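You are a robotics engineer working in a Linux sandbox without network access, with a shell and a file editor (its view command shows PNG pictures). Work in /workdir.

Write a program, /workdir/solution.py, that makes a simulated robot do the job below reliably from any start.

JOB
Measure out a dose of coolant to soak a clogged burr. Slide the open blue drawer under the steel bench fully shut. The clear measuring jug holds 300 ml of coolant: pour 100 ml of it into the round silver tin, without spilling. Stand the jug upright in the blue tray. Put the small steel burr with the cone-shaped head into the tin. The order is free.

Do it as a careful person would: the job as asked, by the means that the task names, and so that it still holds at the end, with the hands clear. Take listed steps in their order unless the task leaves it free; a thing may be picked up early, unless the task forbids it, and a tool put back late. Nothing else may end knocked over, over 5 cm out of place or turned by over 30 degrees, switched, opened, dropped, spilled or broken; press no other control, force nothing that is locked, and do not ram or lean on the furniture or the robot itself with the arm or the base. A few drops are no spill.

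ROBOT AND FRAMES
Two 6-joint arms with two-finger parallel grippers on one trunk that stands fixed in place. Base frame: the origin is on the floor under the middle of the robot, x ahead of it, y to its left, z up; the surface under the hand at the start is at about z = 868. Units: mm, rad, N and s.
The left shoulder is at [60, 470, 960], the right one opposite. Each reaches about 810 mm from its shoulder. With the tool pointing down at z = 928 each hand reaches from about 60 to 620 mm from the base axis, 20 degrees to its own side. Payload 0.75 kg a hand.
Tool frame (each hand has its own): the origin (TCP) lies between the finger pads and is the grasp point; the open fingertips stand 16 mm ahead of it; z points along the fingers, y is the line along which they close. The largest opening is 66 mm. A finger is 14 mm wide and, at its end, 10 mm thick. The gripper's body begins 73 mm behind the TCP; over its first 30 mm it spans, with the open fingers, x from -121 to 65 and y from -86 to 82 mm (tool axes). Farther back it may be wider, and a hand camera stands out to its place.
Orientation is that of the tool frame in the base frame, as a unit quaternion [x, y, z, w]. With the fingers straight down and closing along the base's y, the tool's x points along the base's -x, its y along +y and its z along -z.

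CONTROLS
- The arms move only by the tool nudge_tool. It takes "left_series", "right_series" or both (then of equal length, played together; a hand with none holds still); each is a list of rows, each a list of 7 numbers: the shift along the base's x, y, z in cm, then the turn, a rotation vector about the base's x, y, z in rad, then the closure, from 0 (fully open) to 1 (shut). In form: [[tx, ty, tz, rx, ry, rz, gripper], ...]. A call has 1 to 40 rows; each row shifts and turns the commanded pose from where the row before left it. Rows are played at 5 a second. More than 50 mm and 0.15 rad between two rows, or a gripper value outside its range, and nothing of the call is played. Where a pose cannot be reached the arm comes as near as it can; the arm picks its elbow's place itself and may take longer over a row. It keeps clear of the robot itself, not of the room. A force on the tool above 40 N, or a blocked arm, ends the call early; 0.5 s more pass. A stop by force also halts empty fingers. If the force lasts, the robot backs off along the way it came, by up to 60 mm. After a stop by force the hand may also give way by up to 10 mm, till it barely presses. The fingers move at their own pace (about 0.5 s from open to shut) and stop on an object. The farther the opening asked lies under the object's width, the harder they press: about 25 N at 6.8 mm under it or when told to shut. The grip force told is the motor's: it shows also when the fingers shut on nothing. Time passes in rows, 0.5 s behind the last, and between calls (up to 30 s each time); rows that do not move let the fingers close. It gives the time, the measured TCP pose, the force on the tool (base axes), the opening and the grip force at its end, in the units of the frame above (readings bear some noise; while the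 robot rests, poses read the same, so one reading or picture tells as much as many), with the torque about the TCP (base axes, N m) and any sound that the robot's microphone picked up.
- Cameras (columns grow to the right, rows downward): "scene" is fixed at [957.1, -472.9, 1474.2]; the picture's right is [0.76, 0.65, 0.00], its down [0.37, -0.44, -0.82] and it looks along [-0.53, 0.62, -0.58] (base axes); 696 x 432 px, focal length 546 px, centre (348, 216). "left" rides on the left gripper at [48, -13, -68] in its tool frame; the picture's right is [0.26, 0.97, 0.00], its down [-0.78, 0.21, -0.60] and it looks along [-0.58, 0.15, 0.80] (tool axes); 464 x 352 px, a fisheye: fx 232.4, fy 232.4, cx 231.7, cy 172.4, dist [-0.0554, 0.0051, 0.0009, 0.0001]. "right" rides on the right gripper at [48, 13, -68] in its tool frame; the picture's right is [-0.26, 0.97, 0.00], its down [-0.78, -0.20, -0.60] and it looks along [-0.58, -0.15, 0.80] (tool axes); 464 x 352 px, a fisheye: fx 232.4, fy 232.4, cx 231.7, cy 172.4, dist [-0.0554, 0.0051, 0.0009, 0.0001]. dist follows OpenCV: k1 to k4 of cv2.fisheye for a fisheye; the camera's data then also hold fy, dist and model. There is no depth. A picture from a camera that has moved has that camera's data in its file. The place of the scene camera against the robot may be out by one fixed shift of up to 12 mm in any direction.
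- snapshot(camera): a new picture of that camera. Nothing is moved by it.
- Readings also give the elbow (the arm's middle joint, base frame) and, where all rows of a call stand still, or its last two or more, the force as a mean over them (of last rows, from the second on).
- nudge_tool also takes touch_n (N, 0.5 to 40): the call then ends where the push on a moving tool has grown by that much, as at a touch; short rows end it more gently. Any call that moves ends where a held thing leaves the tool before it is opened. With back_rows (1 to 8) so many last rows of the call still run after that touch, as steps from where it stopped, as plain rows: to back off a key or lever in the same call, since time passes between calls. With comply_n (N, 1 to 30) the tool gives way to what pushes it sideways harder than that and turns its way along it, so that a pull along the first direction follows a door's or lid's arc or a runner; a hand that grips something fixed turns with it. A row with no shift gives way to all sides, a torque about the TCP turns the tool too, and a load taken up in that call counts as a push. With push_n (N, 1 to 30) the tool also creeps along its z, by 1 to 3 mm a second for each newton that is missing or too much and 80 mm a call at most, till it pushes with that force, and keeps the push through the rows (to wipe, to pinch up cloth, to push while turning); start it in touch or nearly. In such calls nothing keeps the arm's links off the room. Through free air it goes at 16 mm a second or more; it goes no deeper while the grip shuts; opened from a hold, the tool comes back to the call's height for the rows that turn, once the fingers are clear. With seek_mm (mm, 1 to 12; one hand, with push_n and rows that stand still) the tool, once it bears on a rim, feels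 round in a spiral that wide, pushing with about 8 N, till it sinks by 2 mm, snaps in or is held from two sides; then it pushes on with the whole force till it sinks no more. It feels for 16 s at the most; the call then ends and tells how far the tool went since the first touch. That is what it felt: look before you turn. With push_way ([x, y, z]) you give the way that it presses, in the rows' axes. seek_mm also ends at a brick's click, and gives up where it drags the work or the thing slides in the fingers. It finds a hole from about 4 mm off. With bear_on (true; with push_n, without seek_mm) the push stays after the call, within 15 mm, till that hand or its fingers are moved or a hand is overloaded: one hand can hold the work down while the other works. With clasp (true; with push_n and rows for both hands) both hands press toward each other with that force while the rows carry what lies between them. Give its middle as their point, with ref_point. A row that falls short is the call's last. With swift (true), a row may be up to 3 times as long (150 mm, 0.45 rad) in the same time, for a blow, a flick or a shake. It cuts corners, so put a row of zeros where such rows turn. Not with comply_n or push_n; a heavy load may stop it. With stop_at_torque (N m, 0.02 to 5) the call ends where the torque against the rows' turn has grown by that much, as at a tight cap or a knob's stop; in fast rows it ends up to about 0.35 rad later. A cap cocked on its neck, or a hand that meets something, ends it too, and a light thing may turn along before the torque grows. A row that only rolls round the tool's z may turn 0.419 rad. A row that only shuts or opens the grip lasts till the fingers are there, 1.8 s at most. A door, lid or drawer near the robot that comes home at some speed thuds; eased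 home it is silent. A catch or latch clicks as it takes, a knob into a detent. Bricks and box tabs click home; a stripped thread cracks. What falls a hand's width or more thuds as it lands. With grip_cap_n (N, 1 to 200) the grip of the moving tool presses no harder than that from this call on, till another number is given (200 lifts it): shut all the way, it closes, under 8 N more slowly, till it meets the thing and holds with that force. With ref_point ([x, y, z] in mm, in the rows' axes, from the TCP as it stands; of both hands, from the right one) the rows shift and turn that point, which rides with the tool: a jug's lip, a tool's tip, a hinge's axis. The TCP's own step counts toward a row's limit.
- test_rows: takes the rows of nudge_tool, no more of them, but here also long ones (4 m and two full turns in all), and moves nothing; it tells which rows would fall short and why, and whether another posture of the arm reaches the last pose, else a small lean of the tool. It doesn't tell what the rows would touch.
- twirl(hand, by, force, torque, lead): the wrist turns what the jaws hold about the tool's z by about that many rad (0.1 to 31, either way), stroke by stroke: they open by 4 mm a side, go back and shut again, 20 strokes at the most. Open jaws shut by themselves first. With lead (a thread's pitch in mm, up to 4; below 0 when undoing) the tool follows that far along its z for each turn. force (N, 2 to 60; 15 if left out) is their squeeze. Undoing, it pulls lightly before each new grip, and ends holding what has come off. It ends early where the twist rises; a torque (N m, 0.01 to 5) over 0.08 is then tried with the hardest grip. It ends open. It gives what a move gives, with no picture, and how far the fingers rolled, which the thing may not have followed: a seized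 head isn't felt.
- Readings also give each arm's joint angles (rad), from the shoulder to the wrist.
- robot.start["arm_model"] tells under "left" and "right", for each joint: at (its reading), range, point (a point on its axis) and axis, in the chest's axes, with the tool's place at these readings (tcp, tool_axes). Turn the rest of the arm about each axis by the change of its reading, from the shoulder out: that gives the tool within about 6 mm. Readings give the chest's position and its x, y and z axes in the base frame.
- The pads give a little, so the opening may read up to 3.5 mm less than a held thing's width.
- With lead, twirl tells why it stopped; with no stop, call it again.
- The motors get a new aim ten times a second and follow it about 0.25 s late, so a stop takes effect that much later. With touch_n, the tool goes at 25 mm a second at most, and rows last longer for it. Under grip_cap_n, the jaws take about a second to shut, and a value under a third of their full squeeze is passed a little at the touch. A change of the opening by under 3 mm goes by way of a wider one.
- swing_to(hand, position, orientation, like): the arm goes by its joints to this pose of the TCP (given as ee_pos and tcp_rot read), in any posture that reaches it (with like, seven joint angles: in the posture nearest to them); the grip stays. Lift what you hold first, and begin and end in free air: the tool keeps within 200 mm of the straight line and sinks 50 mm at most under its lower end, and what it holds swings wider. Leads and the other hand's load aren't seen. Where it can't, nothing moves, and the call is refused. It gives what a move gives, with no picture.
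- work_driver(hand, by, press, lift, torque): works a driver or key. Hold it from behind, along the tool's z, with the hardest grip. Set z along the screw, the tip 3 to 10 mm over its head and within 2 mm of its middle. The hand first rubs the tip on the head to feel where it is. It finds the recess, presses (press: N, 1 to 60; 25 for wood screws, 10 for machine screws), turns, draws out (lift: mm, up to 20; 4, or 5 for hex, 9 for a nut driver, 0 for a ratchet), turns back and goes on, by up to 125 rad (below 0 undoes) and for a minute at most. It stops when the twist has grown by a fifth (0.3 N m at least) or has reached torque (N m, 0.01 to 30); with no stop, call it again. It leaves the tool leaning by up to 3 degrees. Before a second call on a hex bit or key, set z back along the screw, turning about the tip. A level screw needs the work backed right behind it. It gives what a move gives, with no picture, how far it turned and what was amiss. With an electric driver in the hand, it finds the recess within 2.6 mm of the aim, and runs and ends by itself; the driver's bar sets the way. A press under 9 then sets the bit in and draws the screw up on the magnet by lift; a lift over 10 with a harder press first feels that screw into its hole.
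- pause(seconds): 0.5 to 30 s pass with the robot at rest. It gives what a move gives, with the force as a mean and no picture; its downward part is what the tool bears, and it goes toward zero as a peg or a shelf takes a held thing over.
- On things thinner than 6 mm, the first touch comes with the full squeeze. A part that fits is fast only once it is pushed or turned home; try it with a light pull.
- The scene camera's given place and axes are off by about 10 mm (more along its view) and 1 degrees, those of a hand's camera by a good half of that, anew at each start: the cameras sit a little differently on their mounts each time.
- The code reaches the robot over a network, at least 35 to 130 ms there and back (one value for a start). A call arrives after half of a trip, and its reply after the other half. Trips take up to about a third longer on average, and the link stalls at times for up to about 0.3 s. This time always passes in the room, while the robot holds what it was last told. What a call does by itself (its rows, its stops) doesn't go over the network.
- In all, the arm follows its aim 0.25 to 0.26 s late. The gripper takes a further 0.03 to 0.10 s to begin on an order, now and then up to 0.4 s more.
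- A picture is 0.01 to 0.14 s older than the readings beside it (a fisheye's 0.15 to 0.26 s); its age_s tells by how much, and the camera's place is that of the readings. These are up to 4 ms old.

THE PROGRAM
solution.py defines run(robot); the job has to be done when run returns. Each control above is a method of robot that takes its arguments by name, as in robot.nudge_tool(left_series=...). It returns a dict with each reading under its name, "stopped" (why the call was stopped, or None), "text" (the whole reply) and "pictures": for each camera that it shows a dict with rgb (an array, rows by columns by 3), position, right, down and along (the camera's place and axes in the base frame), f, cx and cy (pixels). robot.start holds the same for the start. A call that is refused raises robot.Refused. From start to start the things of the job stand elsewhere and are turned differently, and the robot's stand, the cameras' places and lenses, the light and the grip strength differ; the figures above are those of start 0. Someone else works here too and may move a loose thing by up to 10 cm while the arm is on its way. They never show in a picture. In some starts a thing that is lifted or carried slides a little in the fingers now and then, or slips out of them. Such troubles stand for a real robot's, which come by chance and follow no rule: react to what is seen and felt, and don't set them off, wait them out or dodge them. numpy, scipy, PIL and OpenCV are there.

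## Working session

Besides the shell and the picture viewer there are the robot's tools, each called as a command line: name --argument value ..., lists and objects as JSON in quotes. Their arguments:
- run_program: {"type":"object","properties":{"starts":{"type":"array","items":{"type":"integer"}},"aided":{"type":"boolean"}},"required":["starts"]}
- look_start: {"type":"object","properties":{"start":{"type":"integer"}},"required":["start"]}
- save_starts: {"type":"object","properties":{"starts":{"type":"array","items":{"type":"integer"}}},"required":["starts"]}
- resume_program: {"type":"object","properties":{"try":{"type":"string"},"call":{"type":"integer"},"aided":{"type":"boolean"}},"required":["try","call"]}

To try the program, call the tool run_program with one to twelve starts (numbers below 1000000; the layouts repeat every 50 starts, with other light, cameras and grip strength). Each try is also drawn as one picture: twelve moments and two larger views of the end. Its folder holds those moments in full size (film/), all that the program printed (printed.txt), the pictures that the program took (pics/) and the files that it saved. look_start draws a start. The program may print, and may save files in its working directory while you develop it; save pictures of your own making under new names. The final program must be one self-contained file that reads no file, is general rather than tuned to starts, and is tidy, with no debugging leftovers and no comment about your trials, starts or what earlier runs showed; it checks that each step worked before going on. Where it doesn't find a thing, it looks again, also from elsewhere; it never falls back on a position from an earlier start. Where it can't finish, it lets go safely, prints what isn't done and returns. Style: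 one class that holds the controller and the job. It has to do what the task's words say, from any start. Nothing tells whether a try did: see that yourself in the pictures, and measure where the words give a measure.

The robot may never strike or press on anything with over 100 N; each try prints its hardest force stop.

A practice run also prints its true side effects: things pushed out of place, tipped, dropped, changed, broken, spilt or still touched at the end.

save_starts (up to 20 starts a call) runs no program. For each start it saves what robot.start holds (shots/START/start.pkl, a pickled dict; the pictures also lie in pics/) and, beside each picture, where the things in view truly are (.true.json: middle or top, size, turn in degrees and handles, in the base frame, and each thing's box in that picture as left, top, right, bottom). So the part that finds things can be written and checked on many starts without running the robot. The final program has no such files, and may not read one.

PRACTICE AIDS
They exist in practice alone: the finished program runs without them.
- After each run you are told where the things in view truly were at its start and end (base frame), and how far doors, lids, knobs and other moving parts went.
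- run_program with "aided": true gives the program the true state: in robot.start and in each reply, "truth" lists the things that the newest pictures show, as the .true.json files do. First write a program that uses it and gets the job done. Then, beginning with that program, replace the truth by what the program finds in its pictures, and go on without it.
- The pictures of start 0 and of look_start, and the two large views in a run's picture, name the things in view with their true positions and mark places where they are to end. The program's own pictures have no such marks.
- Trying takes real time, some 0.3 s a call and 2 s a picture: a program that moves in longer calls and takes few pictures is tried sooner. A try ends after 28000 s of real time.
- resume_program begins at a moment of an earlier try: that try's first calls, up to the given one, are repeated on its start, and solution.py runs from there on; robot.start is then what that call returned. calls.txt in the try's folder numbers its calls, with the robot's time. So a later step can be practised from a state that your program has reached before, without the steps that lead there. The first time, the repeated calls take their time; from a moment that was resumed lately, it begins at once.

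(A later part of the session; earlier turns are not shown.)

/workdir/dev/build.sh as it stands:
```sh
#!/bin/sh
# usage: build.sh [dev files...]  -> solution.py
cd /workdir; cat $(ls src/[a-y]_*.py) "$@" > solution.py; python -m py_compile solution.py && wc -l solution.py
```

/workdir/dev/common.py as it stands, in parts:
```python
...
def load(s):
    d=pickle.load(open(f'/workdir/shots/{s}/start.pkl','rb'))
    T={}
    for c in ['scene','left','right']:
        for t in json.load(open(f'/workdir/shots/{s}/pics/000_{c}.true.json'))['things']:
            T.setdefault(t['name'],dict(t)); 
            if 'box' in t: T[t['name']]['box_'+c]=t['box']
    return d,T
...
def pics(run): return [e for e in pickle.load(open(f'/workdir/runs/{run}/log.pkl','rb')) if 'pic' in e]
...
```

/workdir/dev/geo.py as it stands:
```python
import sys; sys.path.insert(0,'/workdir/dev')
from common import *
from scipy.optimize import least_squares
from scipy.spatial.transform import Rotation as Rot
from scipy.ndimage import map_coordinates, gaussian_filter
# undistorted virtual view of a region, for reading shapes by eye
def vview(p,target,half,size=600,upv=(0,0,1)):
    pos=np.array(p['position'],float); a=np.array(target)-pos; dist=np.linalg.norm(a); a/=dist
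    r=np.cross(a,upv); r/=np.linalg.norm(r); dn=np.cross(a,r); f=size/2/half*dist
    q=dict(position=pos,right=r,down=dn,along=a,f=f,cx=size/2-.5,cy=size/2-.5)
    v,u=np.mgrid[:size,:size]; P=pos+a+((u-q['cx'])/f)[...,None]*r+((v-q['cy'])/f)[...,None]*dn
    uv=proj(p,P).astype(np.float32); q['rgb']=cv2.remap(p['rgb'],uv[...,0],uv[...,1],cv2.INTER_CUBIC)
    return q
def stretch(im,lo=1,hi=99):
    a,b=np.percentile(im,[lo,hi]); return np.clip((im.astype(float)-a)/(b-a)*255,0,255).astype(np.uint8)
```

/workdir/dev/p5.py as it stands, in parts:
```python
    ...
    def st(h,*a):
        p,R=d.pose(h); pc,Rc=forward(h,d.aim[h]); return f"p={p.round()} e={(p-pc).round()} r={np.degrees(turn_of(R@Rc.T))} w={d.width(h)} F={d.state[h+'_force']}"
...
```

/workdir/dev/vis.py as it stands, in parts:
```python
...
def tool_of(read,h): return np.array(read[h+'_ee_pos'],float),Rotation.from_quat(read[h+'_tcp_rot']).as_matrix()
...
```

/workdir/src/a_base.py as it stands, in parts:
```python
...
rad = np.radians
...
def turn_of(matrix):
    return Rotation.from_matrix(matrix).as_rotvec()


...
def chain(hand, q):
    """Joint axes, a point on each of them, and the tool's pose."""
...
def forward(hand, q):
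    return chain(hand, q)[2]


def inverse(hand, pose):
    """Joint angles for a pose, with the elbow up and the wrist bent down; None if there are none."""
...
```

```bash
cd /workdir; cat dev/dbg.py dev/p5.py dev/p6.py dev/ed.py dev/g3.py dev/fake.py dev/common.py dev/vis.py; ls runs
```

```text
# ======================= development only =======================
import pickle, time, traceback
np.set_printoptions(precision=1,suppress=True,linewidth=200)
class Dbg(Job):
    def __init__(s,robot):
        s.log=[]; s.T={}; s.mlog=[]; s.tag=''
        for t in robot.start.get('truth') or []: s.T[t['name']]=t
        super().__init__(robot); s.ncall=0
    def call(s,control,**a):
        r=super().call(control,**a); s.ncall=getattr(s,'ncall',0)+1
        for t in r.get('truth') or []: s.T[t['name']]=t
        if r.get('stopped'): print('STOPPED',s.ncall,control,r['stopped'])
        snd=[l for l in r.get('text','').split('\n') if 'sound' in l or 'heard' in l or 'short' in l]
        if snd: print('TEXT',s.ncall,snd)
        if control=='snapshot':
            s.log.append(dict(pic=r['pictures'][a['camera']],cam=a['camera'],tag=s.tag,n=s.ncall,T=dict(s.T),mount=dict(s.mount),way={h:w.copy() for h,w in s.way.items()},held=dict(s.held),where=dict(s.where),read={k:v for k,v in s.state.items() if k.startswith(('left_','right_','time'))}))
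        return r
    def follow(s,hand,path,*a,**k):
        b=s.bias[hand].copy(); q0=s.joints(hand); r=super().follow(hand,path,*a,**k)
        s.mlog.append(dict(hand=hand,aim=s.aim[hand].copy(),q0=q0,q=s.joints(hand),cmd=inverse(hand,s.sent[hand]),way=s.way[hand].copy(),load=(s.held[hand],s.weight[hand]),bias=b,tag=s.tag,n=s.ncall))
        return r
    def dump(s):
        pickle.dump(s.log,open('log.pkl','wb')); pickle.dump(s.mlog,open('mlog.pkl','wb'))
    def snap(s,c): return s.call('snapshot',camera=c)['pictures'][c]
    def rep(s,h,tag=''):
        p,R=s.pose(h); pc,Rc=forward(h,s.aim[h])
        print(f"{tag:8s} n={s.ncall} p={p.round()} e={(p-pc).round()} r={np.degrees(turn_of(R@Rc.T))} w={s.width(h)} q={np.degrees(s.joints(h)).round(0)}")
    def true_jug(s,show=True):
        j=s.T['measuring jug']; y=rad(j['yaw']); c=np.array(j['centre'])-13*heading(y); c[2]=880
        if show: print('     JUG',j['centre'],'yaw',j['yaw'],'tilt',j['tilt'],j['foot_top_z'][0],j['handles'][0],{k:v for k,v in j.items() if k not in('name','centre','yaw','tilt','foot_top_z','handles','size','box')})
        return c,y
def run(robot):
    d=Dbg(robot)
    try: experiment(d)
    except Exception: traceback.print_exc(file=__import__('sys').stdout)
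    d.dump()
def terr(d,tag):
    try:
        J,y=d.true_jug(False); N=np.array(d.T['offcut tin']['centre'])-25*UP; r=d.T['raw tray']; w=d.where
        d.say(tag,'jug',w['jug'][0]-J,'%.0f'%np.degrees(wrap(bearing(w['jug'][1][:,0])-y)),'tin',w['tin'][0]-N,'tray',(w['tray'][0]-r['top'])[:2],'%.0f'%np.degrees(wrap(2*bearing(w['tray'][1][:,0])-2*rad(r['yaw']))/2),'off',np.degrees(d.offset['left']),np.degrees(d.offset['right']))
    except KeyError as e: d.say(tag,'off',np.degrees(d.offset['left']),np.degrees(d.offset['right']),{k:v[0].round() for k,v in d.where.items()})
def fmt(a):
    if isinstance(a,Grip): return 'grip%s'%[(i,k) for i,G in enumerate(GRIPS) for k,g in enumerate(G) if g is a]
    if isinstance(a,tuple) and len(a)==2 and isinstance(a[1],np.ndarray) and a[1].shape==(3,3): return '(%s yaw%.0f tilt%.1f)'%(a[0].round(),np.degrees(bearing(a[1][:,0])),np.degrees(np.arccos(np.clip(a[1][2,2],-1,1))))
    if isinstance(a,(tuple,list)): return '['+','.join(fmt(x) for x in a)+']'
    if isinstance(a,dict): return 'view'
    if isinstance(a,(float,np.floating)): return '%.2f'%a
    return str(a)
def experiment(d):
    out=open('trace.txt','w')
    def say(*a): print('%3d %5.1f'%(d.ncall,d.state['time']),*a,file=out,flush=True)
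    d.say=say
    def tj():
        j=d.T.get('measuring jug'); return '' if not j else 'TRUE jug %s yaw %s tilt %s foot %s'%(j['centre'],j['yaw'],j['tilt'],j['foot_top_z'][0])
    def hook(name,after=None,pre=False):
        f=getattr(d,name)
        def g(*a,**k):
            if pre: say('>',name,fmt(a)); d.tag=name
            r=f(*a,**k); say('<',name,fmt(a) if not pre else '','->',fmt(r),after(*a) if after else ''); return r
        setattr(d,name,g)
    def st(h,*a):
        p,R=d.pose(h); pc,Rc=forward(h,d.aim[h]); return f"p={p.round()} e={(p-pc).round()} r={np.degrees(turn_of(R@Rc.T))} w={d.width(h)} F={d.state[h+'_force']}"
    def hold(h,*a):
        if d.held[h] is None: return tj()
        rel=compose(d.held[h],d.grasp[h].tool); j=compose(d.pose(h),d.held[h])
        return f"tool-in-jug d={invert(d.held[h])[0]-invert(d.grasp[h].held)[0]} r={np.degrees(turn_of(d.held[h][1].T@d.grasp[h].held[1]))} est centre {compose(j,(np.array([13,0,72.5]),np.eye(3)))[0].round()} {fmt(j)} w={d.width(h)} "+tj()
    for n in ('shut_drawer','put_burr','pour_dose','stow_jug','let_go','take_burr','drop_burr','push_drawer','trickle','stand_for'): hook(n,pre=True)
    hook('survey',lambda:terr(d,'survey'),True); hook('locate',lambda *a:terr(d,'locate')); hook('locate_tray',lambda *a:terr(d,'tray'))
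    hook('take_jug',hold,True); hook('put_jug',hold,True); hook('see_hold',hold); hook('release',st)
    hook('move',st); hook('set_grip',st); hook('bear',st); hook('gauge',lambda *a:hold('right'))
    for n in ('see_drawer','burr_in','burr_lies_in_tin','best_grip','fit_jug','spot','jug_in_tray'): hook(n)
    d.work()
    tr=open('trace.txt').read().split('\n'); print(len(tr),'trace lines; calls',d.ncall,'pics',len(d.log))
_e=experiment
def experiment(d):
    def work():
        d.survey(); d.where['bench']=(np.array([d.T['left bench drawer']['handles'][0][0]+88,0,880.]),np.eye(3))
        d.fetch('right'); h='right'
        tin=d.where['tin'][0]; way,roll=best_of(d.ways_to_pour(),-1,'x'); d.say('WAY',np.degrees(way),np.degrees(roll))
        d.travel(h,d.tipped(way,roll,40)); d.settle(h,3,2)
        view=d.view_of('left',tin+60*UP,25,38,280,d.tipped(way,roll,72)); d.spot('left',view,'tin'); seen=d.search(view,'tin',30)
        d.tag='pour'; d.look('right')
        def tilt(): return np.degrees(np.arccos(compose(d.pose(h),d.held[h])[1][2,2]))
        now=40; peak=57+7*roll
        for k in range(12):
            d.follow(h,[d.tipped(way,roll,t) for t in np.linspace(now,peak-5,4)[1:]],40)
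            d.follow(h,[d.tipped(way,roll,peak)],20,learn=False)
            d.call('pause',seconds=2.5); got=tilt(); d.tag='flow'; a=d.gauge(seen)[0]; tt=d.T['measuring jug']['tilt']
            now=peak-6; d.follow(h,[d.tipped(way,roll,now)],30,learn=False); d.tag='rest'; r=[]
            for s in range(3 if k<4 else 2):
                r.append(d.gauge(seen)[0]); d.call('pause',seconds=1.2)
            d.say('DIP %.1f got %.1f true %s flow %.1f rest'%(peak,got,tt,a or 0),np.array([x or 0 for x in r]))
            d.poured=v=r[-1] or 0
            if v>97: break
            peak+=2 if v<5 else min((100-v)*0.7+1,40)/21
        d.look('right')
        d.follow(h,[d.tipped(way,roll,t) for t in np.linspace(now,40,4)[1:]],40); d.look('right')
        d.stow_jug()
    d.work=work; _e(d)
def sub(p,a,b):
    p='/workdir/src/'+p; s=open(p).read(); assert s.count(a)==1,(p,a,s.count(a)); open(p,'w').write(s.replace(a,b))
def redef(p,name,new,indent='    '):
    """replace the def `name` (up to next def / comment rule at the same indent) by new text"""
    import re
    p='/workdir/src/'+p; s=open(p).read()
    m=re.search(r'^%sdef %s\(.*?(?=^\n+%s(def |# ---|[A-Z])|\Z)'%(indent,name,indent),s,re.S|re.M); assert m,name
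    open(p,'w').write(s[:m.start()]+new.lstrip('\n')+s[m.end():])
from fake import *
import time
for n in (map(int,sys.argv[1:]) if sys.argv[1:] else range(40)):
    d,T=load(n); j=Job(Bot(n)); r=T['raw tray']
    j.where=dict(bench=(np.array([T['left bench drawer']['handles'][0][0]+95,0,880.]),np.eye(3)),tin=true_tin(T),jug=true_jug(T),tray=(np.array([*r['top'][:2],880.]),about_z(rad(r['yaw']))))
    out=[]; t0=time.time()
    def pk(h): j.aim[h]=inverse(h,(SHOULDER[h]+[250,SENSE[h]*20,170],tool_axes(0,rad(20))))
    j.pose=lambda h:forward(h,j.aim[h]); j.width=lambda h:20 if j.held[h] is not None else 66
    pk('left'); pk('right')
    def go(h,q):
        if q is None or j.route(h,q) is None:
            out.append('NOROUTE')
            if sys.argv[1:]:
                print(h,np.degrees(j.aim[h]),np.degrees(q),j.clearance(h,j.aim[h]),j.clearance(h,q))
                cl=j.clearance; log=[]
                def c2(hh,qq,*a,**k):
                    v=cl(hh,qq,*a,**k); b=j.balls(hh,qq); log.append((round(v),{k:round(gap_to(b,k,p)) for k,p in j.where.items() if k!='jug'},round(np.degrees(np.arccos(compose(forward(hh,qq),j.held[hh])[1][2,2]))) if j.held[hh] else 0)); return v
                j.clearance=c2; j.route(h,q); j.clearance=cl
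                room=min(30,log[0][0]-3,log[1][0]-3)
                for k,l in enumerate(log):
                    if l[0]<=room or l[2]>=50: print('   ',k,l)
        if q is not None: j.aim[h]=q
    def put(g,pl,ht):
        tool=compose(pl,invert(j.held[g])); go(g,inverse(g,shifted(tool,ht*UP))); j.held[g]=None; j.where['jug']=pl; pk(g)
    def fetch(t):
        for k in range(4):
            g=j.holder()
            if g==t and j.grasp[t] is HANDLE: return
            if g:
                now=compose(j.pose(g),j.held[g])[0]; c=[(m-np.linalg.norm(p[0]-now)/4000,p) for m,p in j.places_for(g,j.held[g],j.bench_places(t),150)]; m,pl=max(c,key=lambda p:p[0]); out.append('put(%d,%d) m%.2f n%d'%(pl[0][0]-j.where['bench'][0][0],pl[0][1],m,len(c))); put(g,pl,35)
            h,gr=j.best_grip(t); tool=compose(j.where['jug'],gr.tool); rk=[i for i,G in enumerate(GRIPS) if any(x is gr for x in G)][0]
            out.append('%s%d%s e%.2f'%(h[0].upper(),rk,'h' if gr.opening==66 else 'r',j.ease(h,tool,gr.opening)))
            go(h,inverse(h,before(tool))); j.held[h],j.grasp[h]=gr.held,gr; j.aim[h]=inverse(h,lifted(h,tool))
    try:
        fetch('right')
        m,(way,roll)=max(j.ways_to_pour(),key=lambda p:p[0]); out.append('POUR %d/%d m%.2f'%(np.degrees(way-bearing(j.where['tin'][0]-SHOULDER['right'])),round(np.degrees(roll)),m)); go('right',j.tipped(way,roll,40))
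        if not any(j.tray_places('right')): fetch('left')
        h=j.holder(); m,pl=max(j.tray_places(h),key=lambda p:p[0]); out.append('TRAY %s %s m%.2f'%(h[0],compose(invert(j.where['tray']),pl)[0][:2].round(),m)); put(h,pl,65)
    except Exception as e: out.append('EXC '+repr(e))
    print(n,' | '.join(out),'%.0fs'%(time.time()-t0),flush=True)
from vis import *
import glob
exec(''.join(open(f).read() for f in sorted(glob.glob('/workdir/src/[m-y]_*.py'))))
class Bot:
    def __init__(s,n): s.start=load(n)[0]
import pickle, json, numpy as np, cv2
def load(s):
    d=pickle.load(open(f'/workdir/shots/{s}/start.pkl','rb'))
    T={}
    for c in ['scene','left','right']:
        for t in json.load(open(f'/workdir/shots/{s}/pics/000_{c}.true.json'))['things']:
            T.setdefault(t['name'],dict(t)); 
            if 'box' in t: T[t['name']]['box_'+c]=t['box']
    return d,T
def save(p,rgb): cv2.imwrite(p,np.ascontiguousarray(rgb[...,::-1]))
def grid(ims,n):
    h=max(i.shape[0] for i in ims); w=max(i.shape[1] for i in ims)
    r=(len(ims)+n-1)//n
    o=np.zeros((r*h,n*w,3),np.uint8)
    for k,i in enumerate(ims):
        o[k//n*h:k//n*h+i.shape[0],k%n*w:k%n*w+i.shape[1]]=i
    return o
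def label(im,t):
    im=np.ascontiguousarray(im).copy(); cv2.putText(im,str(t),(5,20),0,0.7,(255,0,0),2); return im
def proj(p,P):
    P=np.asarray(P,float); R=np.array([p['right'],p['down'],p['along']],float)
    c=(P-np.asarray(p['position']))@R.T
    if p.get('model')=='fisheye':
        r=np.hypot(c[...,0],c[...,1])+1e-9; th=np.arctan2(r,c[...,2]); k=p['dist']
        td=th*(1+k[0]*th**2+k[1]*th**4+k[2]*th**6+k[3]*th**8)
        return np.stack([p['f']*td*c[...,0]/r+p['cx'],p['fy']*td*c[...,1]/r+p['cy']],-1)
    return np.stack([p['f']*c[...,0]/c[...,2]+p['cx'],p['f']*c[...,1]/c[...,2]+p['cy']],-1)
def circ(c,r,z,n=72):
    a=np.linspace(0,2*np.pi,n+1); return np.stack([c[0]+r*np.cos(a),c[1]+r*np.sin(a),np.full(n+1,z)],-1)
def draw(im,uv,s,col=(255,0,0),dots=False):
    q=np.round(((uv+0.5)*s-0.5)*8).astype(np.int32)
    if dots:
        for a in q: cv2.circle(im,(int(a[0]),int(a[1])),8,col,-1,cv2.LINE_AA,3)
    else: cv2.polylines(im,[q],False,col,1,cv2.LINE_AA,3)
def up(im,s): return cv2.resize(im,None,fx=s,fy=s,interpolation=cv2.INTER_CUBIC)
def rect(c,yaw,a,b,z,n=20):
    y=np.radians(yaw); u=np.array([np.cos(y),np.sin(y)]); v=np.array([-u[1],u[0]])
    C=[np.array(c[:2])+i*a*u+j*b*v for i,j in [(1,1),(-1,1),(-1,-1),(1,-1),(1,1)]]
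    P=np.concatenate([np.linspace(C[i],C[i+1],n) for i in range(4)])
    return np.c_[P,np.full(len(P),z)]
def overlay(p,T,s):
    im=up(p['rgb'],s)
    t=T['offcut tin']['centre']; draw(im,proj(p,circ(t,44,930)),s)
    r=T['raw tray']; draw(im,proj(p,rect(r['top'],r['yaw'],200,125,920)),s,(255,255,0))
    j=T['measuring jug']; y=np.radians(j['yaw']); u=np.array([np.cos(y),np.sin(y),0])
    c=np.array(j['centre'])-13*u
    draw(im,proj(p,circ(c,60,1025)),s); draw(im,proj(p,circ(c,48,880)),s)
    h=np.array(j['handles'][0]); draw(im,proj(p,np.array([h-[0,0,40],h+[0,0,50]])),s)
    b=np.array(T['cone burr']['centre']); draw(im,proj(p,np.array([b-[25,0,0],b+[25,0,0]])),s)
    return im
def pics(run): return [e for e in pickle.load(open(f'/workdir/runs/{run}/log.pkl','rb')) if 'pic' in e]
COL=[(255,0,0),(0,150,0),(0,0,255),(200,150,0),(200,0,200),(0,170,170),(0,0,0),(130,130,130),(255,120,0),(120,0,255)]
def plot(curves,w=900,h=400,xs=5,ys=None):
    im=np.full((h,w,3),255,np.uint8); X=np.concatenate([c[0] for c in curves]); Y=np.concatenate([c[1] for c in curves]); x0,x1,y0,y1=X.min(),X.max(),Y.min(),Y.max()
    fx=lambda x:30+(np.asarray(x)-x0)/(x1-x0)*(w-40); fy=lambda y:h-20-(np.asarray(y)-y0)/(y1-y0+1e-9)*(h-30)
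    for x in np.arange(np.ceil(x0/xs)*xs,x1,xs): cv2.line(im,(int(fx(x)),0),(int(fx(x)),h),(220,220,220)); cv2.putText(im,'%g'%x,(int(fx(x))-8,h-5),0,.4,(0,0,0))
    for y in (np.linspace(y0,y1,5) if ys is None else np.arange(np.ceil(y0/ys)*ys,y1,ys)): cv2.line(im,(0,int(fy(y))),(w,int(fy(y))),(220,220,220)); cv2.putText(im,'%.3g'%y,(0,int(fy(y))),0,.4,(0,0,0))
    for k,c in enumerate(curves): cv2.polylines(im,[(np.stack([fx(c[0]),fy(c[1])],1)*8).astype(np.int32)],False,COL[k%10],1,cv2.LINE_AA,3)
    return im
import sys; sys.path.insert(0,'/workdir/dev')
from geo import *
import os
for f in ['a_base','b_shapes','c_vision','d_outlines','e_find','f_grips']:
    if os.path.exists(f'/workdir/src/{f}.py'): exec(open(f'/workdir/src/{f}.py').read())
np.set_printoptions(precision=1,suppress=True,linewidth=200)
def show(view,outline,pose,half=110,size=330,centre=None,col=(255,0,0),txt=''):
    P,T=outline((view['eye']-pose[0])@pose[1]); P=pose[0]+P@pose[1].T
    p=dict(view); p['position']=view['eye']; p['right'],p['down'],p['along']=view['axes']
    v=vview(p,P.mean(0) if centre is None else centre,half,size); im=np.ascontiguousarray(v['rgb'])
    draw(im,proj(v,P),1,col,True); cv2.putText(im,txt,(3,14),0,0.45,(255,255,0),1,cv2.LINE_AA); return im
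def tool_of(read,h): return np.array(read[h+'_ee_pos'],float),Rotation.from_quat(read[h+'_tcp_rot']).as_matrix()
def hand_view(pic,read,h,err):
    v=make_view(pic); v['eye']=v['eye']+err@v['axes']; cover_fingers(v,tool_of(read,h),read[h+'_grip_width']); return v
_ME={}
def mount(s,h):
    fn='/workdir/dev/mounts.pkl'
    if not _ME and os.path.exists(fn): _ME.update(pickle.load(open(fn,'rb')))
    if (s,h) not in _ME:
        d,T=load(s); _ME[s,h]=mount_error(make_view(d['pictures'][h]),tool_of(d,h))[0]; pickle.dump(_ME,open(fn,'wb'))
    return _ME[s,h]
def start_view(s,c):
    d,T=load(s)
    return (make_view(d['pictures'][c]) if c=='scene' else hand_view(d['pictures'][c],d,c,mount(s,c))),T
def true_jug(T):
    j=T['measuring jug']; y=rad(j['yaw']); c=np.array(j['centre'],float)-13*heading(y); c[2]=j['foot_top_z'][0]; return c,about_z(y)
def true_tin(T): return np.array(T['offcut tin']['centre'],float)-25*UP,np.eye(3)
def seek(v,outline,pose,span=60,step=4):
    P,Tn=(p@pose[1].T for p in outline((v['eye']-pose[0])@pose[1])); g=np.mgrid[-span:span+1:step,-span:span+1:step,0:1].reshape(3,-1).T
    sc=agreement(blur(v['edges'],1.5),*across(v,pose[0]+g[:,None]+P,Tn)).mean(1); return pose[0]+g[sc.argmax()],pose[1]
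002_start1
004_start7
005_start7
006_start7
007_start7
008_start7
009_start12
009_start7
010_start7
011_start7
012_start25
012_start26
013_start3
013_start8
014_start7
014_start8
015_start1
015_start10
015_start7
015_start8
```

```bash
cd /workdir; ls runs/015_start8; cat runs/015_start8/printed.txt | cut -c1-260 | head -30; cat runs/015_start10/printed.txt | cut -c1-260 | head -30; tail -22 runs/015_start8/trace.txt | cut -c1-230; tail -12 runs/015_start8/calls.txt | cut -c1-200
```

```text
calls.txt
film
film.png
log.pkl
mlog.pkl
pics
printed.txt
solution.py
trace.txt
STOPPED 38 nudge_tool stopped in row 8 (left hand): the force on the tool passed its limit at 40 N (the readings are from after the stop); the commanded pose is now the measured one
STOPPED 42 nudge_tool stopped in row 4 (left hand): the force on the tool passed its limit at 40 N (the readings are from after the stop); the commanded pose is now the measured one
STOPPED 44 nudge_tool stopped in row 15 (left hand): the force on the tool passed its limit at 40 N (the readings are from after the stop); the commanded pose is now the measured one
STOPPED 46 nudge_tool stopped in row 19 (left hand): the force on the tool passed its limit at 40 N (the readings are from after the stop); the commanded pose is now the measured one
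Traceback (most recent call last):
  File "solution.py", line 1436, in run
    try: experiment(d)
         ~~~~~~~~~~^^^
  File "solution.py", line 1501, in experiment
    d.work=work; _e(d)
                 ~~^^^
  File "solution.py", line 1474, in experiment
    d.work()
    ~~~~~~^^
  File "solution.py", line 1480, in work
    d.fetch('right'); h='right'
    ~~~~~~~^^^^^^^^^
  File "solution.py", line 1264, in fetch
    self.stand_for(taker)
    ~~~~~~~~~~~~~~^^^^^^^
  File "solution.py", line 1461, in g
    r=f(*a,**k); say('<',name,fmt(a) if not pre else '','->',fmt(r),after(*a) if after else ''); return r
  File "solution.py", line 1255, in stand_for
    self.hover(giver, place, 45)
    ~~~~~~~~~~^^^^^^^^^^^^^^^^^^
  File "solution.py", line 1234, in hover
    self.travel(hand, inverse(hand, compose(shifted(place, height * UP), invert(self.held[hand]))))
    ~~~~~~~~~~~^^^^^^^^^^^^^^^^^^^^^^^^^^^^^^^^^^^^^^^^^^^^^^^^^^^^^^^^^^^^^^^^^^^^^^^^^^^^^^^^^^^^
  File "solution.py", line 817, in travel
    raise RuntimeError(f"the {hand} arm found no free way")
STOPPED 35 nudge_tool stopped in row 12 (right hand): the force on the tool passed its limit at 40 N (the readings are from after the stop); the commanded pose is now the measured one
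STOPPED 39 nudge_tool stopped in row 4 (right hand): the force on the tool passed its limit at 40 N (the readings are from after the stop); the commanded pose is now the measured one
STOPPED 41 nudge_tool stopped in row 15 (right hand): the force on the tool passed its limit at 40 N (the readings are from after the stop); the commanded pose is now the measured one
STOPPED 43 nudge_tool stopped in row 8 (right hand): the force on the tool passed its limit at 40 N (the readings are from after the stop); the commanded pose is now the measured one
Traceback (most recent call last):
  File "solution.py", line 1436, in run
    try: experiment(d)
         ~~~~~~~~~~^^^
  File "solution.py", line 1501, in experiment
    d.work=work; _e(d)
                 ~~^^^
  File "solution.py", line 1474, in experiment
    d.work()
    ~~~~~~^^
  File "solution.py", line 1480, in work
    d.fetch('right'); h='right'
    ~~~~~~~^^^^^^^^^
  File "solution.py", line 1264, in fetch
    self.stand_for(taker)
    ~~~~~~~~~~~~~~^^^^^^^
  File "solution.py", line 1461, in g
    r=f(*a,**k); say('<',name,fmt(a) if not pre else '','->',fmt(r),after(*a) if after else ''); return r
  File "solution.py", line 1255, in stand_for
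    self.hover(giver, place, 45)
    ~~~~~~~~~~^^^^^^^^^^^^^^^^^^
  File "solution.py", line 1234, in hover
    self.travel(hand, inverse(hand, compose(shifted(place, height * UP), invert(self.held[hand]))))
    ~~~~~~~~~~~^^^^^^^^^^^^^^^^^^^^^^^^^^^^^^^^^^^^^^^^^^^^^^^^^^^^^^^^^^^^^^^^^^^^^^^^^^^^^^^^^^^^
  File "solution.py", line 817, in travel
    raise RuntimeError(f"the {hand} arm found no free way")
36 80.2 s nudge_tool
37 81.8 s nudge_tool
38 84.0 s nudge_tool
39 84.8 s swing_to
40 84.8 s snapshot
41 85.7 s nudge_tool
42 88.0 s nudge_tool
43 88.8 s swing_to
44 92.3 s nudge_tool
45 93.1 s swing_to
46 97.4 s nudge_tool
47 98.2 s swing_to
```

```bash
cd /workdir; tail -16 runs/015_start10/trace.txt | cut -c1-230; python - <<'E'
import pickle,numpy as np
np.set_printoptions(precision=1,suppress=True,linewidth=200)
for r in ('015_start8','015_start10'):
    m=pickle.load(open(f'runs/{r}/mlog.pkl','rb'))
    for e in m[-7:]: print(e['n'],e['hand'][0],'q0',np.degrees(e['q0']),'q',np.degrees(e['q']),'way',e['way'],e['load'][1])
    print()
E
```

```text
 25  69.3 < spot [right,view,tin] -> True 
 25  69.3 locate jug [-1.3 -2.1  0. ] 0 tin [ 0.7 -2.4  0. ] tray [5. 1.] 1 off [ 0.1  0.1 -0.  -0.4  0.7  1.8] [ 0.2 -0.1  0.8 -0.7 -0.6 -1.4]
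 25  69.3 < locate [right,[jug,tin]] -> None None
 25  69.3 < best_grip [right] -> [right,grip[(2, 17)]] 
 26  72.9 > take_jug [right,grip[(2, 17)]]
 28  75.8 < fit_jug [right,([608.  -2. 880.] yaw12 tilt0.0),[10,10,4,0.03,0.03,0.08]] -> [([613.   3. 879.] yaw13 tilt0.9),0.60] 
 29  77.1 < set_grip [right,36] -> None p=[ 533.  -13. 1062.] e=[-1.  1. -3.] r=[-0.1  0.2  0.1] w=36.1 F=[3.4, 2.1, 6.3]
 30  78.7 < move [right,([ 555.   16. 1040.] yaw-123 tilt125.0),60] -> None p=[ 554.   17. 1037.] e=[-1.  0. -4.] r=[-0.2  0.1  0.1] w=36.1 F=[-18.7, -16.2, -6.4]
 32  87.4 < move [right,([ 573.   44. 1017.] yaw-123 tilt125.0),30] -> None p=[ 573.   43. 1019.] e=[-0. -0.  2.] r=[0.1 0.1 0. ] w=36.1 F=[3.1, 2.4, 5.0]
 33  88.6 < set_grip [right,0] -> None p=[ 573.   43. 1020.] e=[ 1. -1.  2.] r=[-0.2 -0.3  0.1] w=6.0 F=[-1.5, -2.1, 4.1]
 34  90.2 < bear [right,4.00] -> None p=[ 576.   43. 1022.] e=[ 4. -1.  4.] r=[ 0.2 -1.4 -0. ] w=5.9 F=[-6.7, -6.0, -0.8]
 36  93.8 < move [right,([ 559.   30. 1062.] yaw-123 tilt125.0),40] -> stopped in row 12 (right hand): the force on the tool passed its limit at 40 N (the readings are from after the stop); the commanded pose is now the measured o
 37  93.8 < fit_jug [right,([615.   3. 889.] yaw12 tilt1.4),[8,8,8,0.08,0.08,0.08]] -> [([619.  18. 888.] yaw7 tilt4.6),0.20] 
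 37  93.8 < see_hold [right] -> None tool-in-jug d=[-9.3 -7.5 -1.1] r=[-3.9  0.5  5.2] est centre [630.  13. 960.] ([619.  18. 888.] yaw7 tilt4.6) w=5.8 TRUE jug [632.0, 29.0, 957.0] yaw 32.0 tilt 4 foot 879.0
 37  93.8 < take_jug  -> None tool-in-jug d=[-9.3 -7.5 -1.1] r=[-3.9  0.5  5.2] est centre [630.  13. 960.] ([619.  18. 888.] yaw7 tilt4.6) w=5.8 TRUE jug [632.0, 29.0, 957.0] yaw 32.0 tilt 4 foot 879.0
 37  93.8 > stand_for [right]
34 l q0 [ 47.8  44.2  44.3 -24.9  53.1  37.1] q [ 47.6  44.2  42.9 -24.9  53.9  36.2] way [-1.   1.  -0.   0.3  1.  -1. ] 0.0
35 l q0 [ 47.6  44.2  42.9 -24.9  53.9  36.2] q [ 47.6  44.4  44.  -25.   53.   36.7] way [-0.4  1.   1.  -0.4 -0.8  1. ] 0.0
39 l q0 [ 48.2  44.3  43.3 -25.   52.8  38.3] q [ 48.   43.3  43.1 -24.9  54.   37.4] way [0. 0. 0. 0. 0. 0.] 4.0
41 r q0 [  6.6 -32.9 109.4  -2.5  83.    6.3] q [  6.7 -31.9 108.5  -2.2  84.1   6.3] way [-1.   1.  -1.   0.6  1.  -1. ] 0.0
43 l q0 [ 48.   43.4  43.  -24.9  54.1  37.4] q [ 47.5  43.3  43.4 -23.1  52.4  35.5] way [0. 0. 0. 0. 0. 0.] 4.0
45 l q0 [ 47.5  43.3  43.4 -23.1  52.4  35.5] q [ 46.4  43.   44.9 -18.7  49.4  29.3] way [0. 0. 0. 0. 0. 0.] 4.0
47 l q0 [ 46.4  43.   44.9 -18.7  49.4  29.3] q [ 44.8  42.1  46.7 -11.9  46.   20.4] way [0. 0. 0. 0. 0. 0.] 4.0

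31 r q0 [ 40.8  39.   51.7  22.   37.8 -27.3] q [ 40.8  39.3  50.9  21.6  38.1 -27.3] way [ 0.5  1.  -1.  -1.   1.   1. ] 0.0
32 r q0 [ 40.8  39.3  50.9  21.6  38.1 -27.3] q [ 41.6  49.9  35.2  18.8  42.6 -23. ] way [ 1.  1. -0. -1.  1.  1.] 0.0
36 r q0 [ 41.5  49.9  35.3  18.8  41.3 -24.1] q [ 41.8  49.2  35.6  18.2  41.4 -23. ] way [0. 0. 0. 0. 0. 0.] 4.0
38 l q0 [  6.  -32.6 108.9  -2.   83.5   5.8] q [  6.1 -31.8 108.1  -2.   84.    5.8] way [ 1.  1. -1. -1.  1.  1.] 0.0
40 r q0 [ 41.8  49.2  35.6  18.2  41.3 -23. ] q [ 41.9  48.9  36.2  17.   40.6 -22.1] way [0. 0. 0. 0. 0. 0.] 4.0
42 r q0 [ 41.9  48.9  36.2  17.   40.6 -22.1] q [ 42.6  47.6  39.6  11.8  36.4 -16.7] way [0. 0. 0. 0. 0. 0.] 4.0
44 r q0 [ 42.6  47.6  39.6  11.8  36.4 -16.7] q [ 42.8  47.1  40.9   9.2  34.4 -14.2] way [0. 0. 0. 0. 0. 0.] 4.0
```

```bash
cd /workdir; cat > dev/x1.py <<'E'
np.set_printoptions(precision=2,suppress=True,linewidth=200)
def run(robot):
    h='right'; st=dict(robot.start); J=lambda:np.delete(st[h+'_joint angles'],2)
    def call(c,**a):
        r=getattr(robot,c)(**a); st.update(r)
        if r['stopped']: print('STOP',r['stopped'][:60])
        return r
    def tau():
        l,p,t=chain(h,J()); F=np.array(st[h+'_force']); M=np.array(st[h+'_wrist_torque'])
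        return (np.cross(l,(t[0]-p)/1000)@F+l@M)
    cmd=J().copy(); cmd[1]-=rad(1.5); cmd[2]-=rad(0.5); sent=[forward(h,cmd)]
    call('swing_to',hand=h,position=sent[0][0].tolist(),orientation=Rotation.from_matrix(sent[0][1]).as_quat().tolist(),like=np.insert(cmd,2,0).tolist())
    def go(d2,d3,n=2,d5=0):
        rows=[]
        for k in range(n):
            cmd[1]+=rad(d2)/n; cmd[2]+=rad(d3)/n; cmd[4]+=rad(d5)/n; p=forward(h,cmd)
            rows.append([*((p[0]-sent[0][0])/10).tolist(),*turn_of(p[1]@sent[0][1].T).tolist(),1.0]); sent[0]=p
        r=call('nudge_tool',**{h+'_series':rows+[[0,0,0,0,0,0,1.0]]*2})
        print('d %5.1f %5.1f'%(d2,d3),'q',np.degrees(J())[1:3],'lead',np.degrees(cmd-J())[[1,2,4]],'tau',tau()[[1,2,4]],'F %.0f'%np.linalg.norm(st[h+'_force']))
        return r['stopped']
    go(0,0); go(-2,-2,4); go(-6,-1,8,7)
    for k in range(7): go(0.5,0.3)
    go(1,1)
    for k in range(7): go(-0.5,-0.3)
    go(-1,-1)
    for k in range(5):
        if go(0,0.4): return
    for k in range(4):
        call('pause',seconds=3); print('pause q',np.degrees(J())[1:3],'tau',tau()[[1,2,4]])
E
dev/build.sh dev/x1.py
```

```text
1429 solution.py
```

resume_program --try "015_start10" --call 34 --aided true

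```text
start 10: the program ran to its end; ended at 138 s after 29 calls; force stops 1, the hardest at 40 N; side effects: jug is still touched; picture: runs/016_start10/film.png
truly, at the start (base frame, mm): left bench drawer middle [441.0, 250.0, 780.0], slid to 60.0 (shut 0.0, open 360.0); measuring jug middle [622.0, 3.0, 952.0], turned 12.0 degrees; offcut tin middle [433.0, -99.0, 905.0], turned -2.0 degrees; raw tray top [545.0, 379.0, 884.0], turned 149.0 degrees; cone burr middle [463.0, -250.0, 885.0], turned -90.0 degrees; blue parts tray middle [545.0, 379.0, 900.0], turned 149.0 degrees; hex key middle [390.0, 120.0, 751.0], turned -90.0 degrees
truly, at the end (base frame, mm): left bench drawer middle [441.0, 250.0, 780.0], slid to 60.0 (shut 0.0, open 360.0); measuring jug middle [636.0, 25.0, 956.0], turned 28.0 degrees; offcut tin middle [433.0, -99.0, 905.0], turned -2.0 degrees; raw tray top [545.0, 379.0, 884.0], turned 149.0 degrees; cone burr middle [463.0, -250.0, 885.0], turned -90.0 degrees; index card middle [665.0, -170.0, 881.0], turned -96.0 degrees; hex key middle [390.0, 120.0, 751.0], turned -90.0 degrees; blue parts tray middle [545.0, 379.0, 900.0], turned 149.0 degrees; raw casting middle [925.0, -150.0, 903.0], turned -82.0 degrees
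truly, parts that move: left bench drawer slides from 0 (shut) to 360 (open) mm: 60 at the start, 60 to 60 on the way, 60 at the end; right bench drawer slides from 0 (shut) to 360 (open) mm: 0 at the start, 0 to 0 on the way, 0 at the end
d   0.0   0.0 q [50.42 33.92] lead [-1.61 -0.44 -0.29] tau [3.63 4.68 3.29] F 22
d  -2.0  -2.0 q [50.31 31.91] lead [-3.5  -0.44 -0.8 ] tau [ 4.77  1.92 -0.1 ] F 12
STOP stopped in row 3 (right hand): the force on the tool passed 
d  -6.0  -1.0 q [50.31 32.77] lead [-9.5 -2.3  5.8] tau [0.33 0.16 0.25] F 2
d   0.5   0.3 q [50.88 32.2 ] lead [-9.57 -1.42  5.51] tau [4.07 6.5  5.23] F 36
d   0.5   0.3 q [51.51 31.28] lead [-9.7  -0.21  5.22] tau [1.41 4.05 4.05] F 27
d   0.5   0.3 q [52.48 29.62] lead [-10.18   1.75   4.42] tau [-0.55  2.72  3.54] F 28
d   0.5   0.3 q [52.83 29.22] lead [-10.02   2.46   4.31] tau [-3.36 -0.39  1.63] F 15
d   0.5   0.3 q [54.09 26.59] lead [-10.78   5.39   2.7 ] tau [-4.12  0.2   2.8 ] F 26
d   0.5   0.3 q [54.2 26.7] lead [-10.4    5.58   3.1 ] tau [-9.06 -5.17 -0.9 ] F 14
d   0.5   0.3 q [55.52 24.12] lead [-11.21   8.45   1.5 ] tau [-9.72 -4.04  0.96] F 21
d   1.0   1.0 q [57.01 21.77] lead [-11.7   11.8    0.93] tau [-11.16  -4.71   0.95] F 26
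d  -0.5  -0.3 q [56.49 22.8 ] lead [-11.69  10.47   1.61] tau [-9.84 -4.13  0.71] F 23
d  -0.5  -0.3 q [56.72 22.17] lead [-12.42  10.8    1.1 ] tau [-8.15 -3.65  0.27] F 19
d  -0.5  -0.3 q [55.   25.78] lead [-11.2    6.89   3.1 ] tau [-11.23  -8.73  -4.45] F 27
d  -0.5  -0.3 q [55.   25.78] lead [-11.7    6.59   2.99] tau [-9.56 -7.77 -4.14] F 27
d  -0.5  -0.3 q [54.49 26.7 ] lead [-11.68   5.38   3.5 ] tau [-5.23 -4.94 -3.21] F 19
d  -0.5  -0.3 q [53.57 28.48] lead [-11.27   3.3    4.42] tau [-5.34 -5.88 -4.12] F 27
d  -0.5  -0.3 q [53.23 29.11] lead [-11.42   2.37   4.59] tau [-3.93 -5.43 -4.22] F 30
d  -1.0  -1.0 q [52.08 31.  ] lead [-11.28  -0.52   5.34] tau [-0.49 -4.37 -4.63] F 37
d   0.0   0.4 q [51.51 32.31] lead [-10.7   -1.44   6.2 ] tau [-1.17 -4.63 -4.45] F 35
d   0.0   0.4 q [51.39 32.09] lead [-10.59  -0.81   5.51] tau [-1.33 -3.53 -3.12] F 25
d   0.0   0.4 q [51.22 32.6 ] lead [-10.42  -0.92   5.74] tau [2.98 3.08 1.88] F 13
d   0.0   0.4 q [51.22 32.49] lead [-10.42  -0.41   5.51] tau [3.38 4.06 2.77] F 19
d   0.0   0.4 q [51.11 32.6 ] lead [-10.3   -0.12   5.62] tau [-2.24 -3.15 -2.17] F 18
pause q [51.22 32.2 ] tau [-0.1   0.36  0.53]
pause q [51.22 32.2 ] tau [-0.4   0.16  0.42]
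pause q [51.22 32.2 ] tau [-0.03  0.3   0.4 ]
pause q [51.22 32.09] tau [-0.32  0.08  0.29]
```

```bash
cd /workdir/dev; cat > x2.py <<'E'
from vis import *
np.set_printoptions(precision=2)
for run in ('015_start10','015_start8'):
  for e in pics(run)[::2]:
    h=e['cam']
    if h=='scene': continue
    r=e['read']; q=np.delete(r[h+'_joint angles'],2); f=forward(h,q); t=tool_of(r,h); qi=inverse(h,t)
    print(h[0],np.degrees(q).round(),t[0]-f[0],np.degrees(turn_of(t[1]@f[1].T)),None if qi is None else np.degrees(qi-q))
E
python x2.py
```

```text
r [34. 22. 54. 17. 90. 15.] [0.28 0.24 0.13] [-0.04 -0.11 -0.1 ] [ 0.05  0.02 -0.07 -0.13 -0.06  0.12]
r [ 5. 30. 60. 64. 87. 90.] [ 0.09 -0.06  0.31] [-0.14 -0.03 -0.  ] [ 0.02  0.01 -0.16 -0.15  0.04  0.13]
l [ 22.  36.  46.  51.  72. 140.] [-0.13 -0.04  0.04] [-0.06  0.07 -0.07] [-0.02  0.05 -0.06  0.09  0.1   0.  ]
l [  2. -31. 107.  18.  59. 128.] [-0.21 -0.05 -0.17] [0.04 0.07 0.02] [ 0.06 -0.01 -0.01 -0.12  0.06  0.11]
r [ 39.  30.  62.  25.  38. -28.] [-0.76  0.72 -0.05] [0.06 0.09 0.07] [0.07 0.   0.01 0.09 0.02 0.02]
r [30. 14. 62.  9. 90. -0.] [ 0.02 -0.25 -0.27] [-0.08  0.07 -0.14] [ 0.    0.03 -0.01 -0.07  0.06  0.14]
r [ -2.  18.  78.  59.  82. 105.] [ 0.01  0.22 -0.05] [-0.03  0.01 -0.02] [ 0.04 -0.01  0.   -0.03 -0.05  0.04]
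l [ 31.  29.  64.  61.  50. 109.] [ 0.35  0.36 -0.01] [-0.02  0.11  0.11] [-0.04 -0.01  0.02 -0.01 -0.02  0.13]
l [  6.  -3.  81.  17.  56. 134.] [ 0.12  0.72 -0.26] [-0.02  0.08  0.11] [-0.09  0.02  0.   -0.    0.04  0.06]
l [ 52.  31.  54. -24.  55.  39.] [0.4  0.21 0.38] [-0.05 -0.07  0.18] [ 0.    0.03 -0.08 -0.16  0.04  0.21]
```

```bash
cd /workdir; cat > dev/x1.py <<'E'
np.set_printoptions(precision=2,suppress=True,linewidth=200)
def run(robot):
    h='right'; st=dict(robot.start); J=lambda:np.delete(st[h+'_joint angles'],2)
    def call(c,**a):
        r=getattr(robot,c)(**a); st.update(r)
        if r['stopped']: print('STOP',r['stopped'][:60])
        return r
    def tau():
        l,p,t=chain(h,J()); F=np.array(st[h+'_force'])
        return (np.cross(l,(p[3]-p)/1000)@F)[:3], (np.cross(l,(t[0]-p)/1000)@F)[:3]
    cmd=J().copy(); cmd[1]-=rad(1.5); cmd[2]-=rad(0.5); sent=[forward(h,cmd)]
    def sync():
        sent[0]=forward(h,cmd)
        call('swing_to',hand=h,position=sent[0][0].tolist(),orientation=Rotation.from_matrix(sent[0][1]).as_quat().tolist(),like=np.insert(cmd,2,0).tolist())
    sync()
    def go(d2,d3,n=2,d5=0):
        rows=[]
        for k in range(n):
            cmd[1]+=rad(d2)/n; cmd[2]+=rad(d3)/n; cmd[4]+=rad(d5)/n; p=forward(h,cmd)
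            rows.append([*((p[0]-sent[0][0])/10).tolist(),*turn_of(p[1]@sent[0][1].T).tolist(),1.0]); sent[0]=p
        r=call('nudge_tool',**{h+'_series':rows+[[0,0,0,0,0,0,1.0]]*2})
        print('d %5.1f %5.1f'%(d2,d3),'q',np.degrees(J())[1:3],'lead',np.degrees(cmd-J())[[1,2,4]],'tau',tau()[0],'F',st[h+'_force'],st[h+'_wrist_torque'])
        if r['stopped']: sync()
    go(0,0)
    for k in range(9): go(-0.7,-0.3,d5=0.3)
    go(-5,-1,12,5)
    for k in range(8): go(0.5,0.3)
    for k in range(8): go(-0.5,-0.3)
    for k in range(5): go(0,0.4)
E
dev/build.sh dev/x1.py
```

```text
1429 solution.py
```

resume_program --try "015_start10" --call 34 --aided true

```text
start 10: the program ran to its end; ended at 137 s after 36 calls; force stops 5, the hardest at 40 N; side effects: jug is still touched; picture: runs/017_start10/film.png
truly, at the start (base frame, mm): left bench drawer middle [441.0, 250.0, 780.0], slid to 60.0 (shut 0.0, open 360.0); measuring jug middle [622.0, 3.0, 952.0], turned 12.0 degrees; offcut tin middle [433.0, -99.0, 905.0], turned -2.0 degrees; raw tray top [545.0, 379.0, 884.0], turned 149.0 degrees; cone burr middle [463.0, -250.0, 885.0], turned -90.0 degrees; blue parts tray middle [545.0, 379.0, 900.0], turned 149.0 degrees; hex key middle [390.0, 120.0, 751.0], turned -90.0 degrees
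truly, at the end (base frame, mm): left bench drawer middle [441.0, 250.0, 780.0], slid to 60.0 (shut 0.0, open 360.0); measuring jug middle [623.0, 26.0, 954.0], turned 31.0 degrees; offcut tin middle [433.0, -99.0, 905.0], turned -2.0 degrees; raw tray top [545.0, 379.0, 884.0], turned 149.0 degrees; index card middle [665.0, -170.0, 881.0], turned -96.0 degrees; spanner middle [500.0, 230.0, 754.0], turned 6.0 degrees; hex key middle [390.0, 120.0, 751.0], turned -90.0 degrees; blue parts tray middle [545.0, 379.0, 900.0], turned 149.0 degrees; raw casting middle [925.0, -150.0, 903.0], turned -82.0 degrees
truly, parts that move: left bench drawer slides from 0 (shut) to 360 (open) mm: 60 at the start, 60 to 60 on the way, 60 at the end
11, -0.16]
d   0.5   0.3 q [51.22 29.22] lead [-12.72   1.16  -0.38] tau [ 1.53 -2.73  0.1 ] F [-24.7, -18.2, -5.5] [0.06, -0.31, -0.22]
d   0.5   0.3 q [52.02 28.02] lead [-13.02   2.66  -0.67] tau [ 1.26 -3.73 -0.78] F [-20.0, -14.8, -1.7] [-0.04, -0.29, -0.21]
d   0.5   0.3 q [53.97 24.81] lead [-14.47   6.17  -2.27] tau [ 0.87 -4.16 -1.22] F [-19.3, -15.1, -0.7] [-0.21, -0.27, -0.26]
d   0.5   0.3 q [55.29 22.4 ] lead [-15.28   8.87  -3.42] tau [ 1.32 -6.5  -2.6 ] F [-18.9, -13.7, 3.8] [-0.28, -0.22, -0.27]
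d   0.5   0.3 q [56.38 20.4 ] lead [-15.87  11.18  -4.27] tau [ 1.47 -8.02 -3.57] F [-16.7, -11.4, 7.5] [-0.38, -0.32, -0.34]
d   0.5   0.3 q [59.07 15.13] lead [-18.07  16.75  -6.68] tau [ 0.48 -9.81 -4.85] F [-4.3, -2.7, 15.4] [-0.38, -0.1, 0.0]
d   0.5   0.3 q [59.19 15.01] lead [-17.68  17.16  -6.28] tau [  0.66 -10.69  -5.39] F [2.2, 3.5, 19.8] [-0.93, 0.31, -0.02]
d  -0.5  -0.3 q [60.39 12.61] lead [-19.38  19.27  -7.71] tau [ 0.89 -8.54 -4.22] F [-5.7, -3.0, 12.8] [-0.15, -0.56, -0.33]
d  -0.5  -0.3 q [57.12 19.19] lead [-16.62  12.38  -4.39] tau [ 1.29 -6.53 -2.98] F [-12.6, -8.2, 6.6] [0.14, -0.4, -0.02]
d  -0.5  -0.3 q [55.98 21.31] lead [-15.97   9.96  -3.47] tau [ 0.86 -4.18 -2.66] F [13.3, 13.8, 13.4] [-0.46, -0.01, 0.1]
d  -0.5  -0.3 q [54.6  24.12] lead [-15.1    6.85  -2.1 ] tau [ 0.64 -2.26 -2.  ] F [16.9, 16.5, 11.5] [-0.25, -0.2, 0.06]
d  -0.5  -0.3 q [52.83 27.5 ] lead [-13.82   3.17  -0.21] tau [ 0.61 -1.8  -2.17] F [19.8, 19.0, 12.0] [-0.34, 0.13, 0.24]
d  -0.5  -0.3 q [52.31 28.48] lead [-13.81   1.9    0.14] tau [ 0.71  0.85 -0.38] F [12.1, 12.4, 4.1] [0.04, -0.12, 0.06]
d  -0.5  -0.3 q [51.22 30.48] lead [-13.22  -0.4    1.  ] tau [ 0.5   1.45 -0.99] F [23.9, 22.4, 8.1] [-0.42, 0.16, 0.17]
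d  -0.5  -0.3 q [50.42 31.91] lead [-12.91  -2.14   1.23] tau [ 0.32  3.25 -0.33] F [26.3, 24.0, 5.9] [-0.49, 0.19, 0.21]
d   0.0   0.4 q [50.02 32.09] lead [-12.51  -1.91   0.82] tau [-0.54  1.98  2.08] F [-12.9, -12.6, -9.5] [0.33, -0.26, -0.05]
d   0.0   0.4 q [50.02 32.09] lead [-12.51  -1.51   0.71] tau [-0.37  0.84  0.51] F [-0.5, -1.3, -1.9] [-0.39, 0.29, 0.12]
d   0.0   0.4 q [50.08 31.23] lead [-12.57  -0.25   0.14] tau [ 0.55 -0.46  1.56] F [-25.0, -20.6, -10.2] [0.18, -0.37, -0.17]
d   0.0   0.4 q [50.31 30.83] lead [-12.8    0.55  -0.09] tau [ 0.57 -2.03  0.71] F [-25.2, -20.8, -7.5] [0.04, -0.28, -0.2]
d   0.0   0.4 q [50.31 31.28] lead [-12.8    0.49   0.54] tau [ 0.68 -1.31  0.51] F [-16.9, -13.4, -4.9] [0.28, -0.43, -0.06]
```

```bash
cd /workdir; head -18 runs/017_start10/printed.txt | cut -c1-200
```

```text
d   0.0   0.0 q [50.42 33.92] lead [-1.61 -0.44 -0.29] tau [0.66 0.54 1.59] F [-16.5, -13.0, -7.4] [0.34, -0.28, -0.02]
d  -0.7  -0.3 q [50.42 33.12] lead [-2.31  0.06 -1.19] tau [0.89 1.02 2.24] F [-22.2, -17.5, -10.7] [0.31, -0.18, -0.13]
d  -0.7  -0.3 q [50.31 33.29] lead [-2.9  -0.41 -0.78] tau [0.22 3.98 2.95] F [-10.9, -9.1, -11.5] [0.45, -0.07, -0.13]
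d  -0.7  -0.3 q [50.31 33.29] lead [-3.6  -0.71 -0.48] tau [0.31 6.7  1.67] F [22.5, 20.5, -2.2] [0.05, 0.25, -0.02]
d  -0.7  -0.3 q [50.19 33.17] lead [-4.19 -0.9  -0.29] tau [0.39 7.22 3.49] F [3.4, 3.9, -11.1] [0.31, 0.09, -0.04]
d  -0.7  -0.3 q [50.19 32.72] lead [-4.89 -0.74 -0.51] tau [-0.38  9.32  4.41] F [6.6, 4.9, -13.8] [0.39, -0.05, -0.16]
STOP stopped in row 3 (right hand): the force on the tool passed 
d  -0.7  -0.3 q [50.08 32.03] lead [-5.47 -0.35 -1.18] tau [0.02 0.66 1.01] F [-8.7, -7.6, -5.0] [0.49, -0.06, -0.12]
STOP stopped in row 3 (right hand): the force on the tool passed 
d  -0.7  -0.3 q [50.08 32.09] lead [-6.17 -0.71 -1.11] tau [0.1  0.87 2.02] F [-20.4, -17.7, -10.5] [0.44, -0.06, -0.09]
STOP stopped (right hand): the force on the tool passed its limit
d  -0.7  -0.3 q [50.08 32.72] lead [-6.87 -1.64 -0.81] tau [-0.53  3.32  0.51] F [16.2, 13.0, 0.9] [-0.17, 0.61, 0.15]
d  -0.7  -0.3 q [49.9  33.52] lead [-7.4  -2.74 -0.39] tau [-0.47  5.85  1.1 ] F [24.7, 20.6, 0.0] [0.1, 0.09, -0.04]
STOP stopped in row 3 (right hand): the force on the tool passed 
d  -5.0  -1.0 q [49.27 34.38] lead [-11.77  -4.6    4.49] tau [ 0.8  -0.82  1.74] F [-26.4, -21.4, -9.6] [0.42, -0.17, -0.08]
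STOP stopped (right hand): the force on the tool passed its limit
d   0.5   0.3 q [50.31 30.71] lead [-12.3   -0.63   0.31] tau [ 0.34 -1.33  1.11] F [-25.4, -21.6, -9.0] [0.25, -0.11, -0.16]
d   0.5   0.3 q [51.22 29.22] lead [-12.72   1.16  -0.38] tau [ 1.53 -2.73  0.1 ] F [-24.7, -18.2, -5.5] [0.06, -0.31, -0.22]
```

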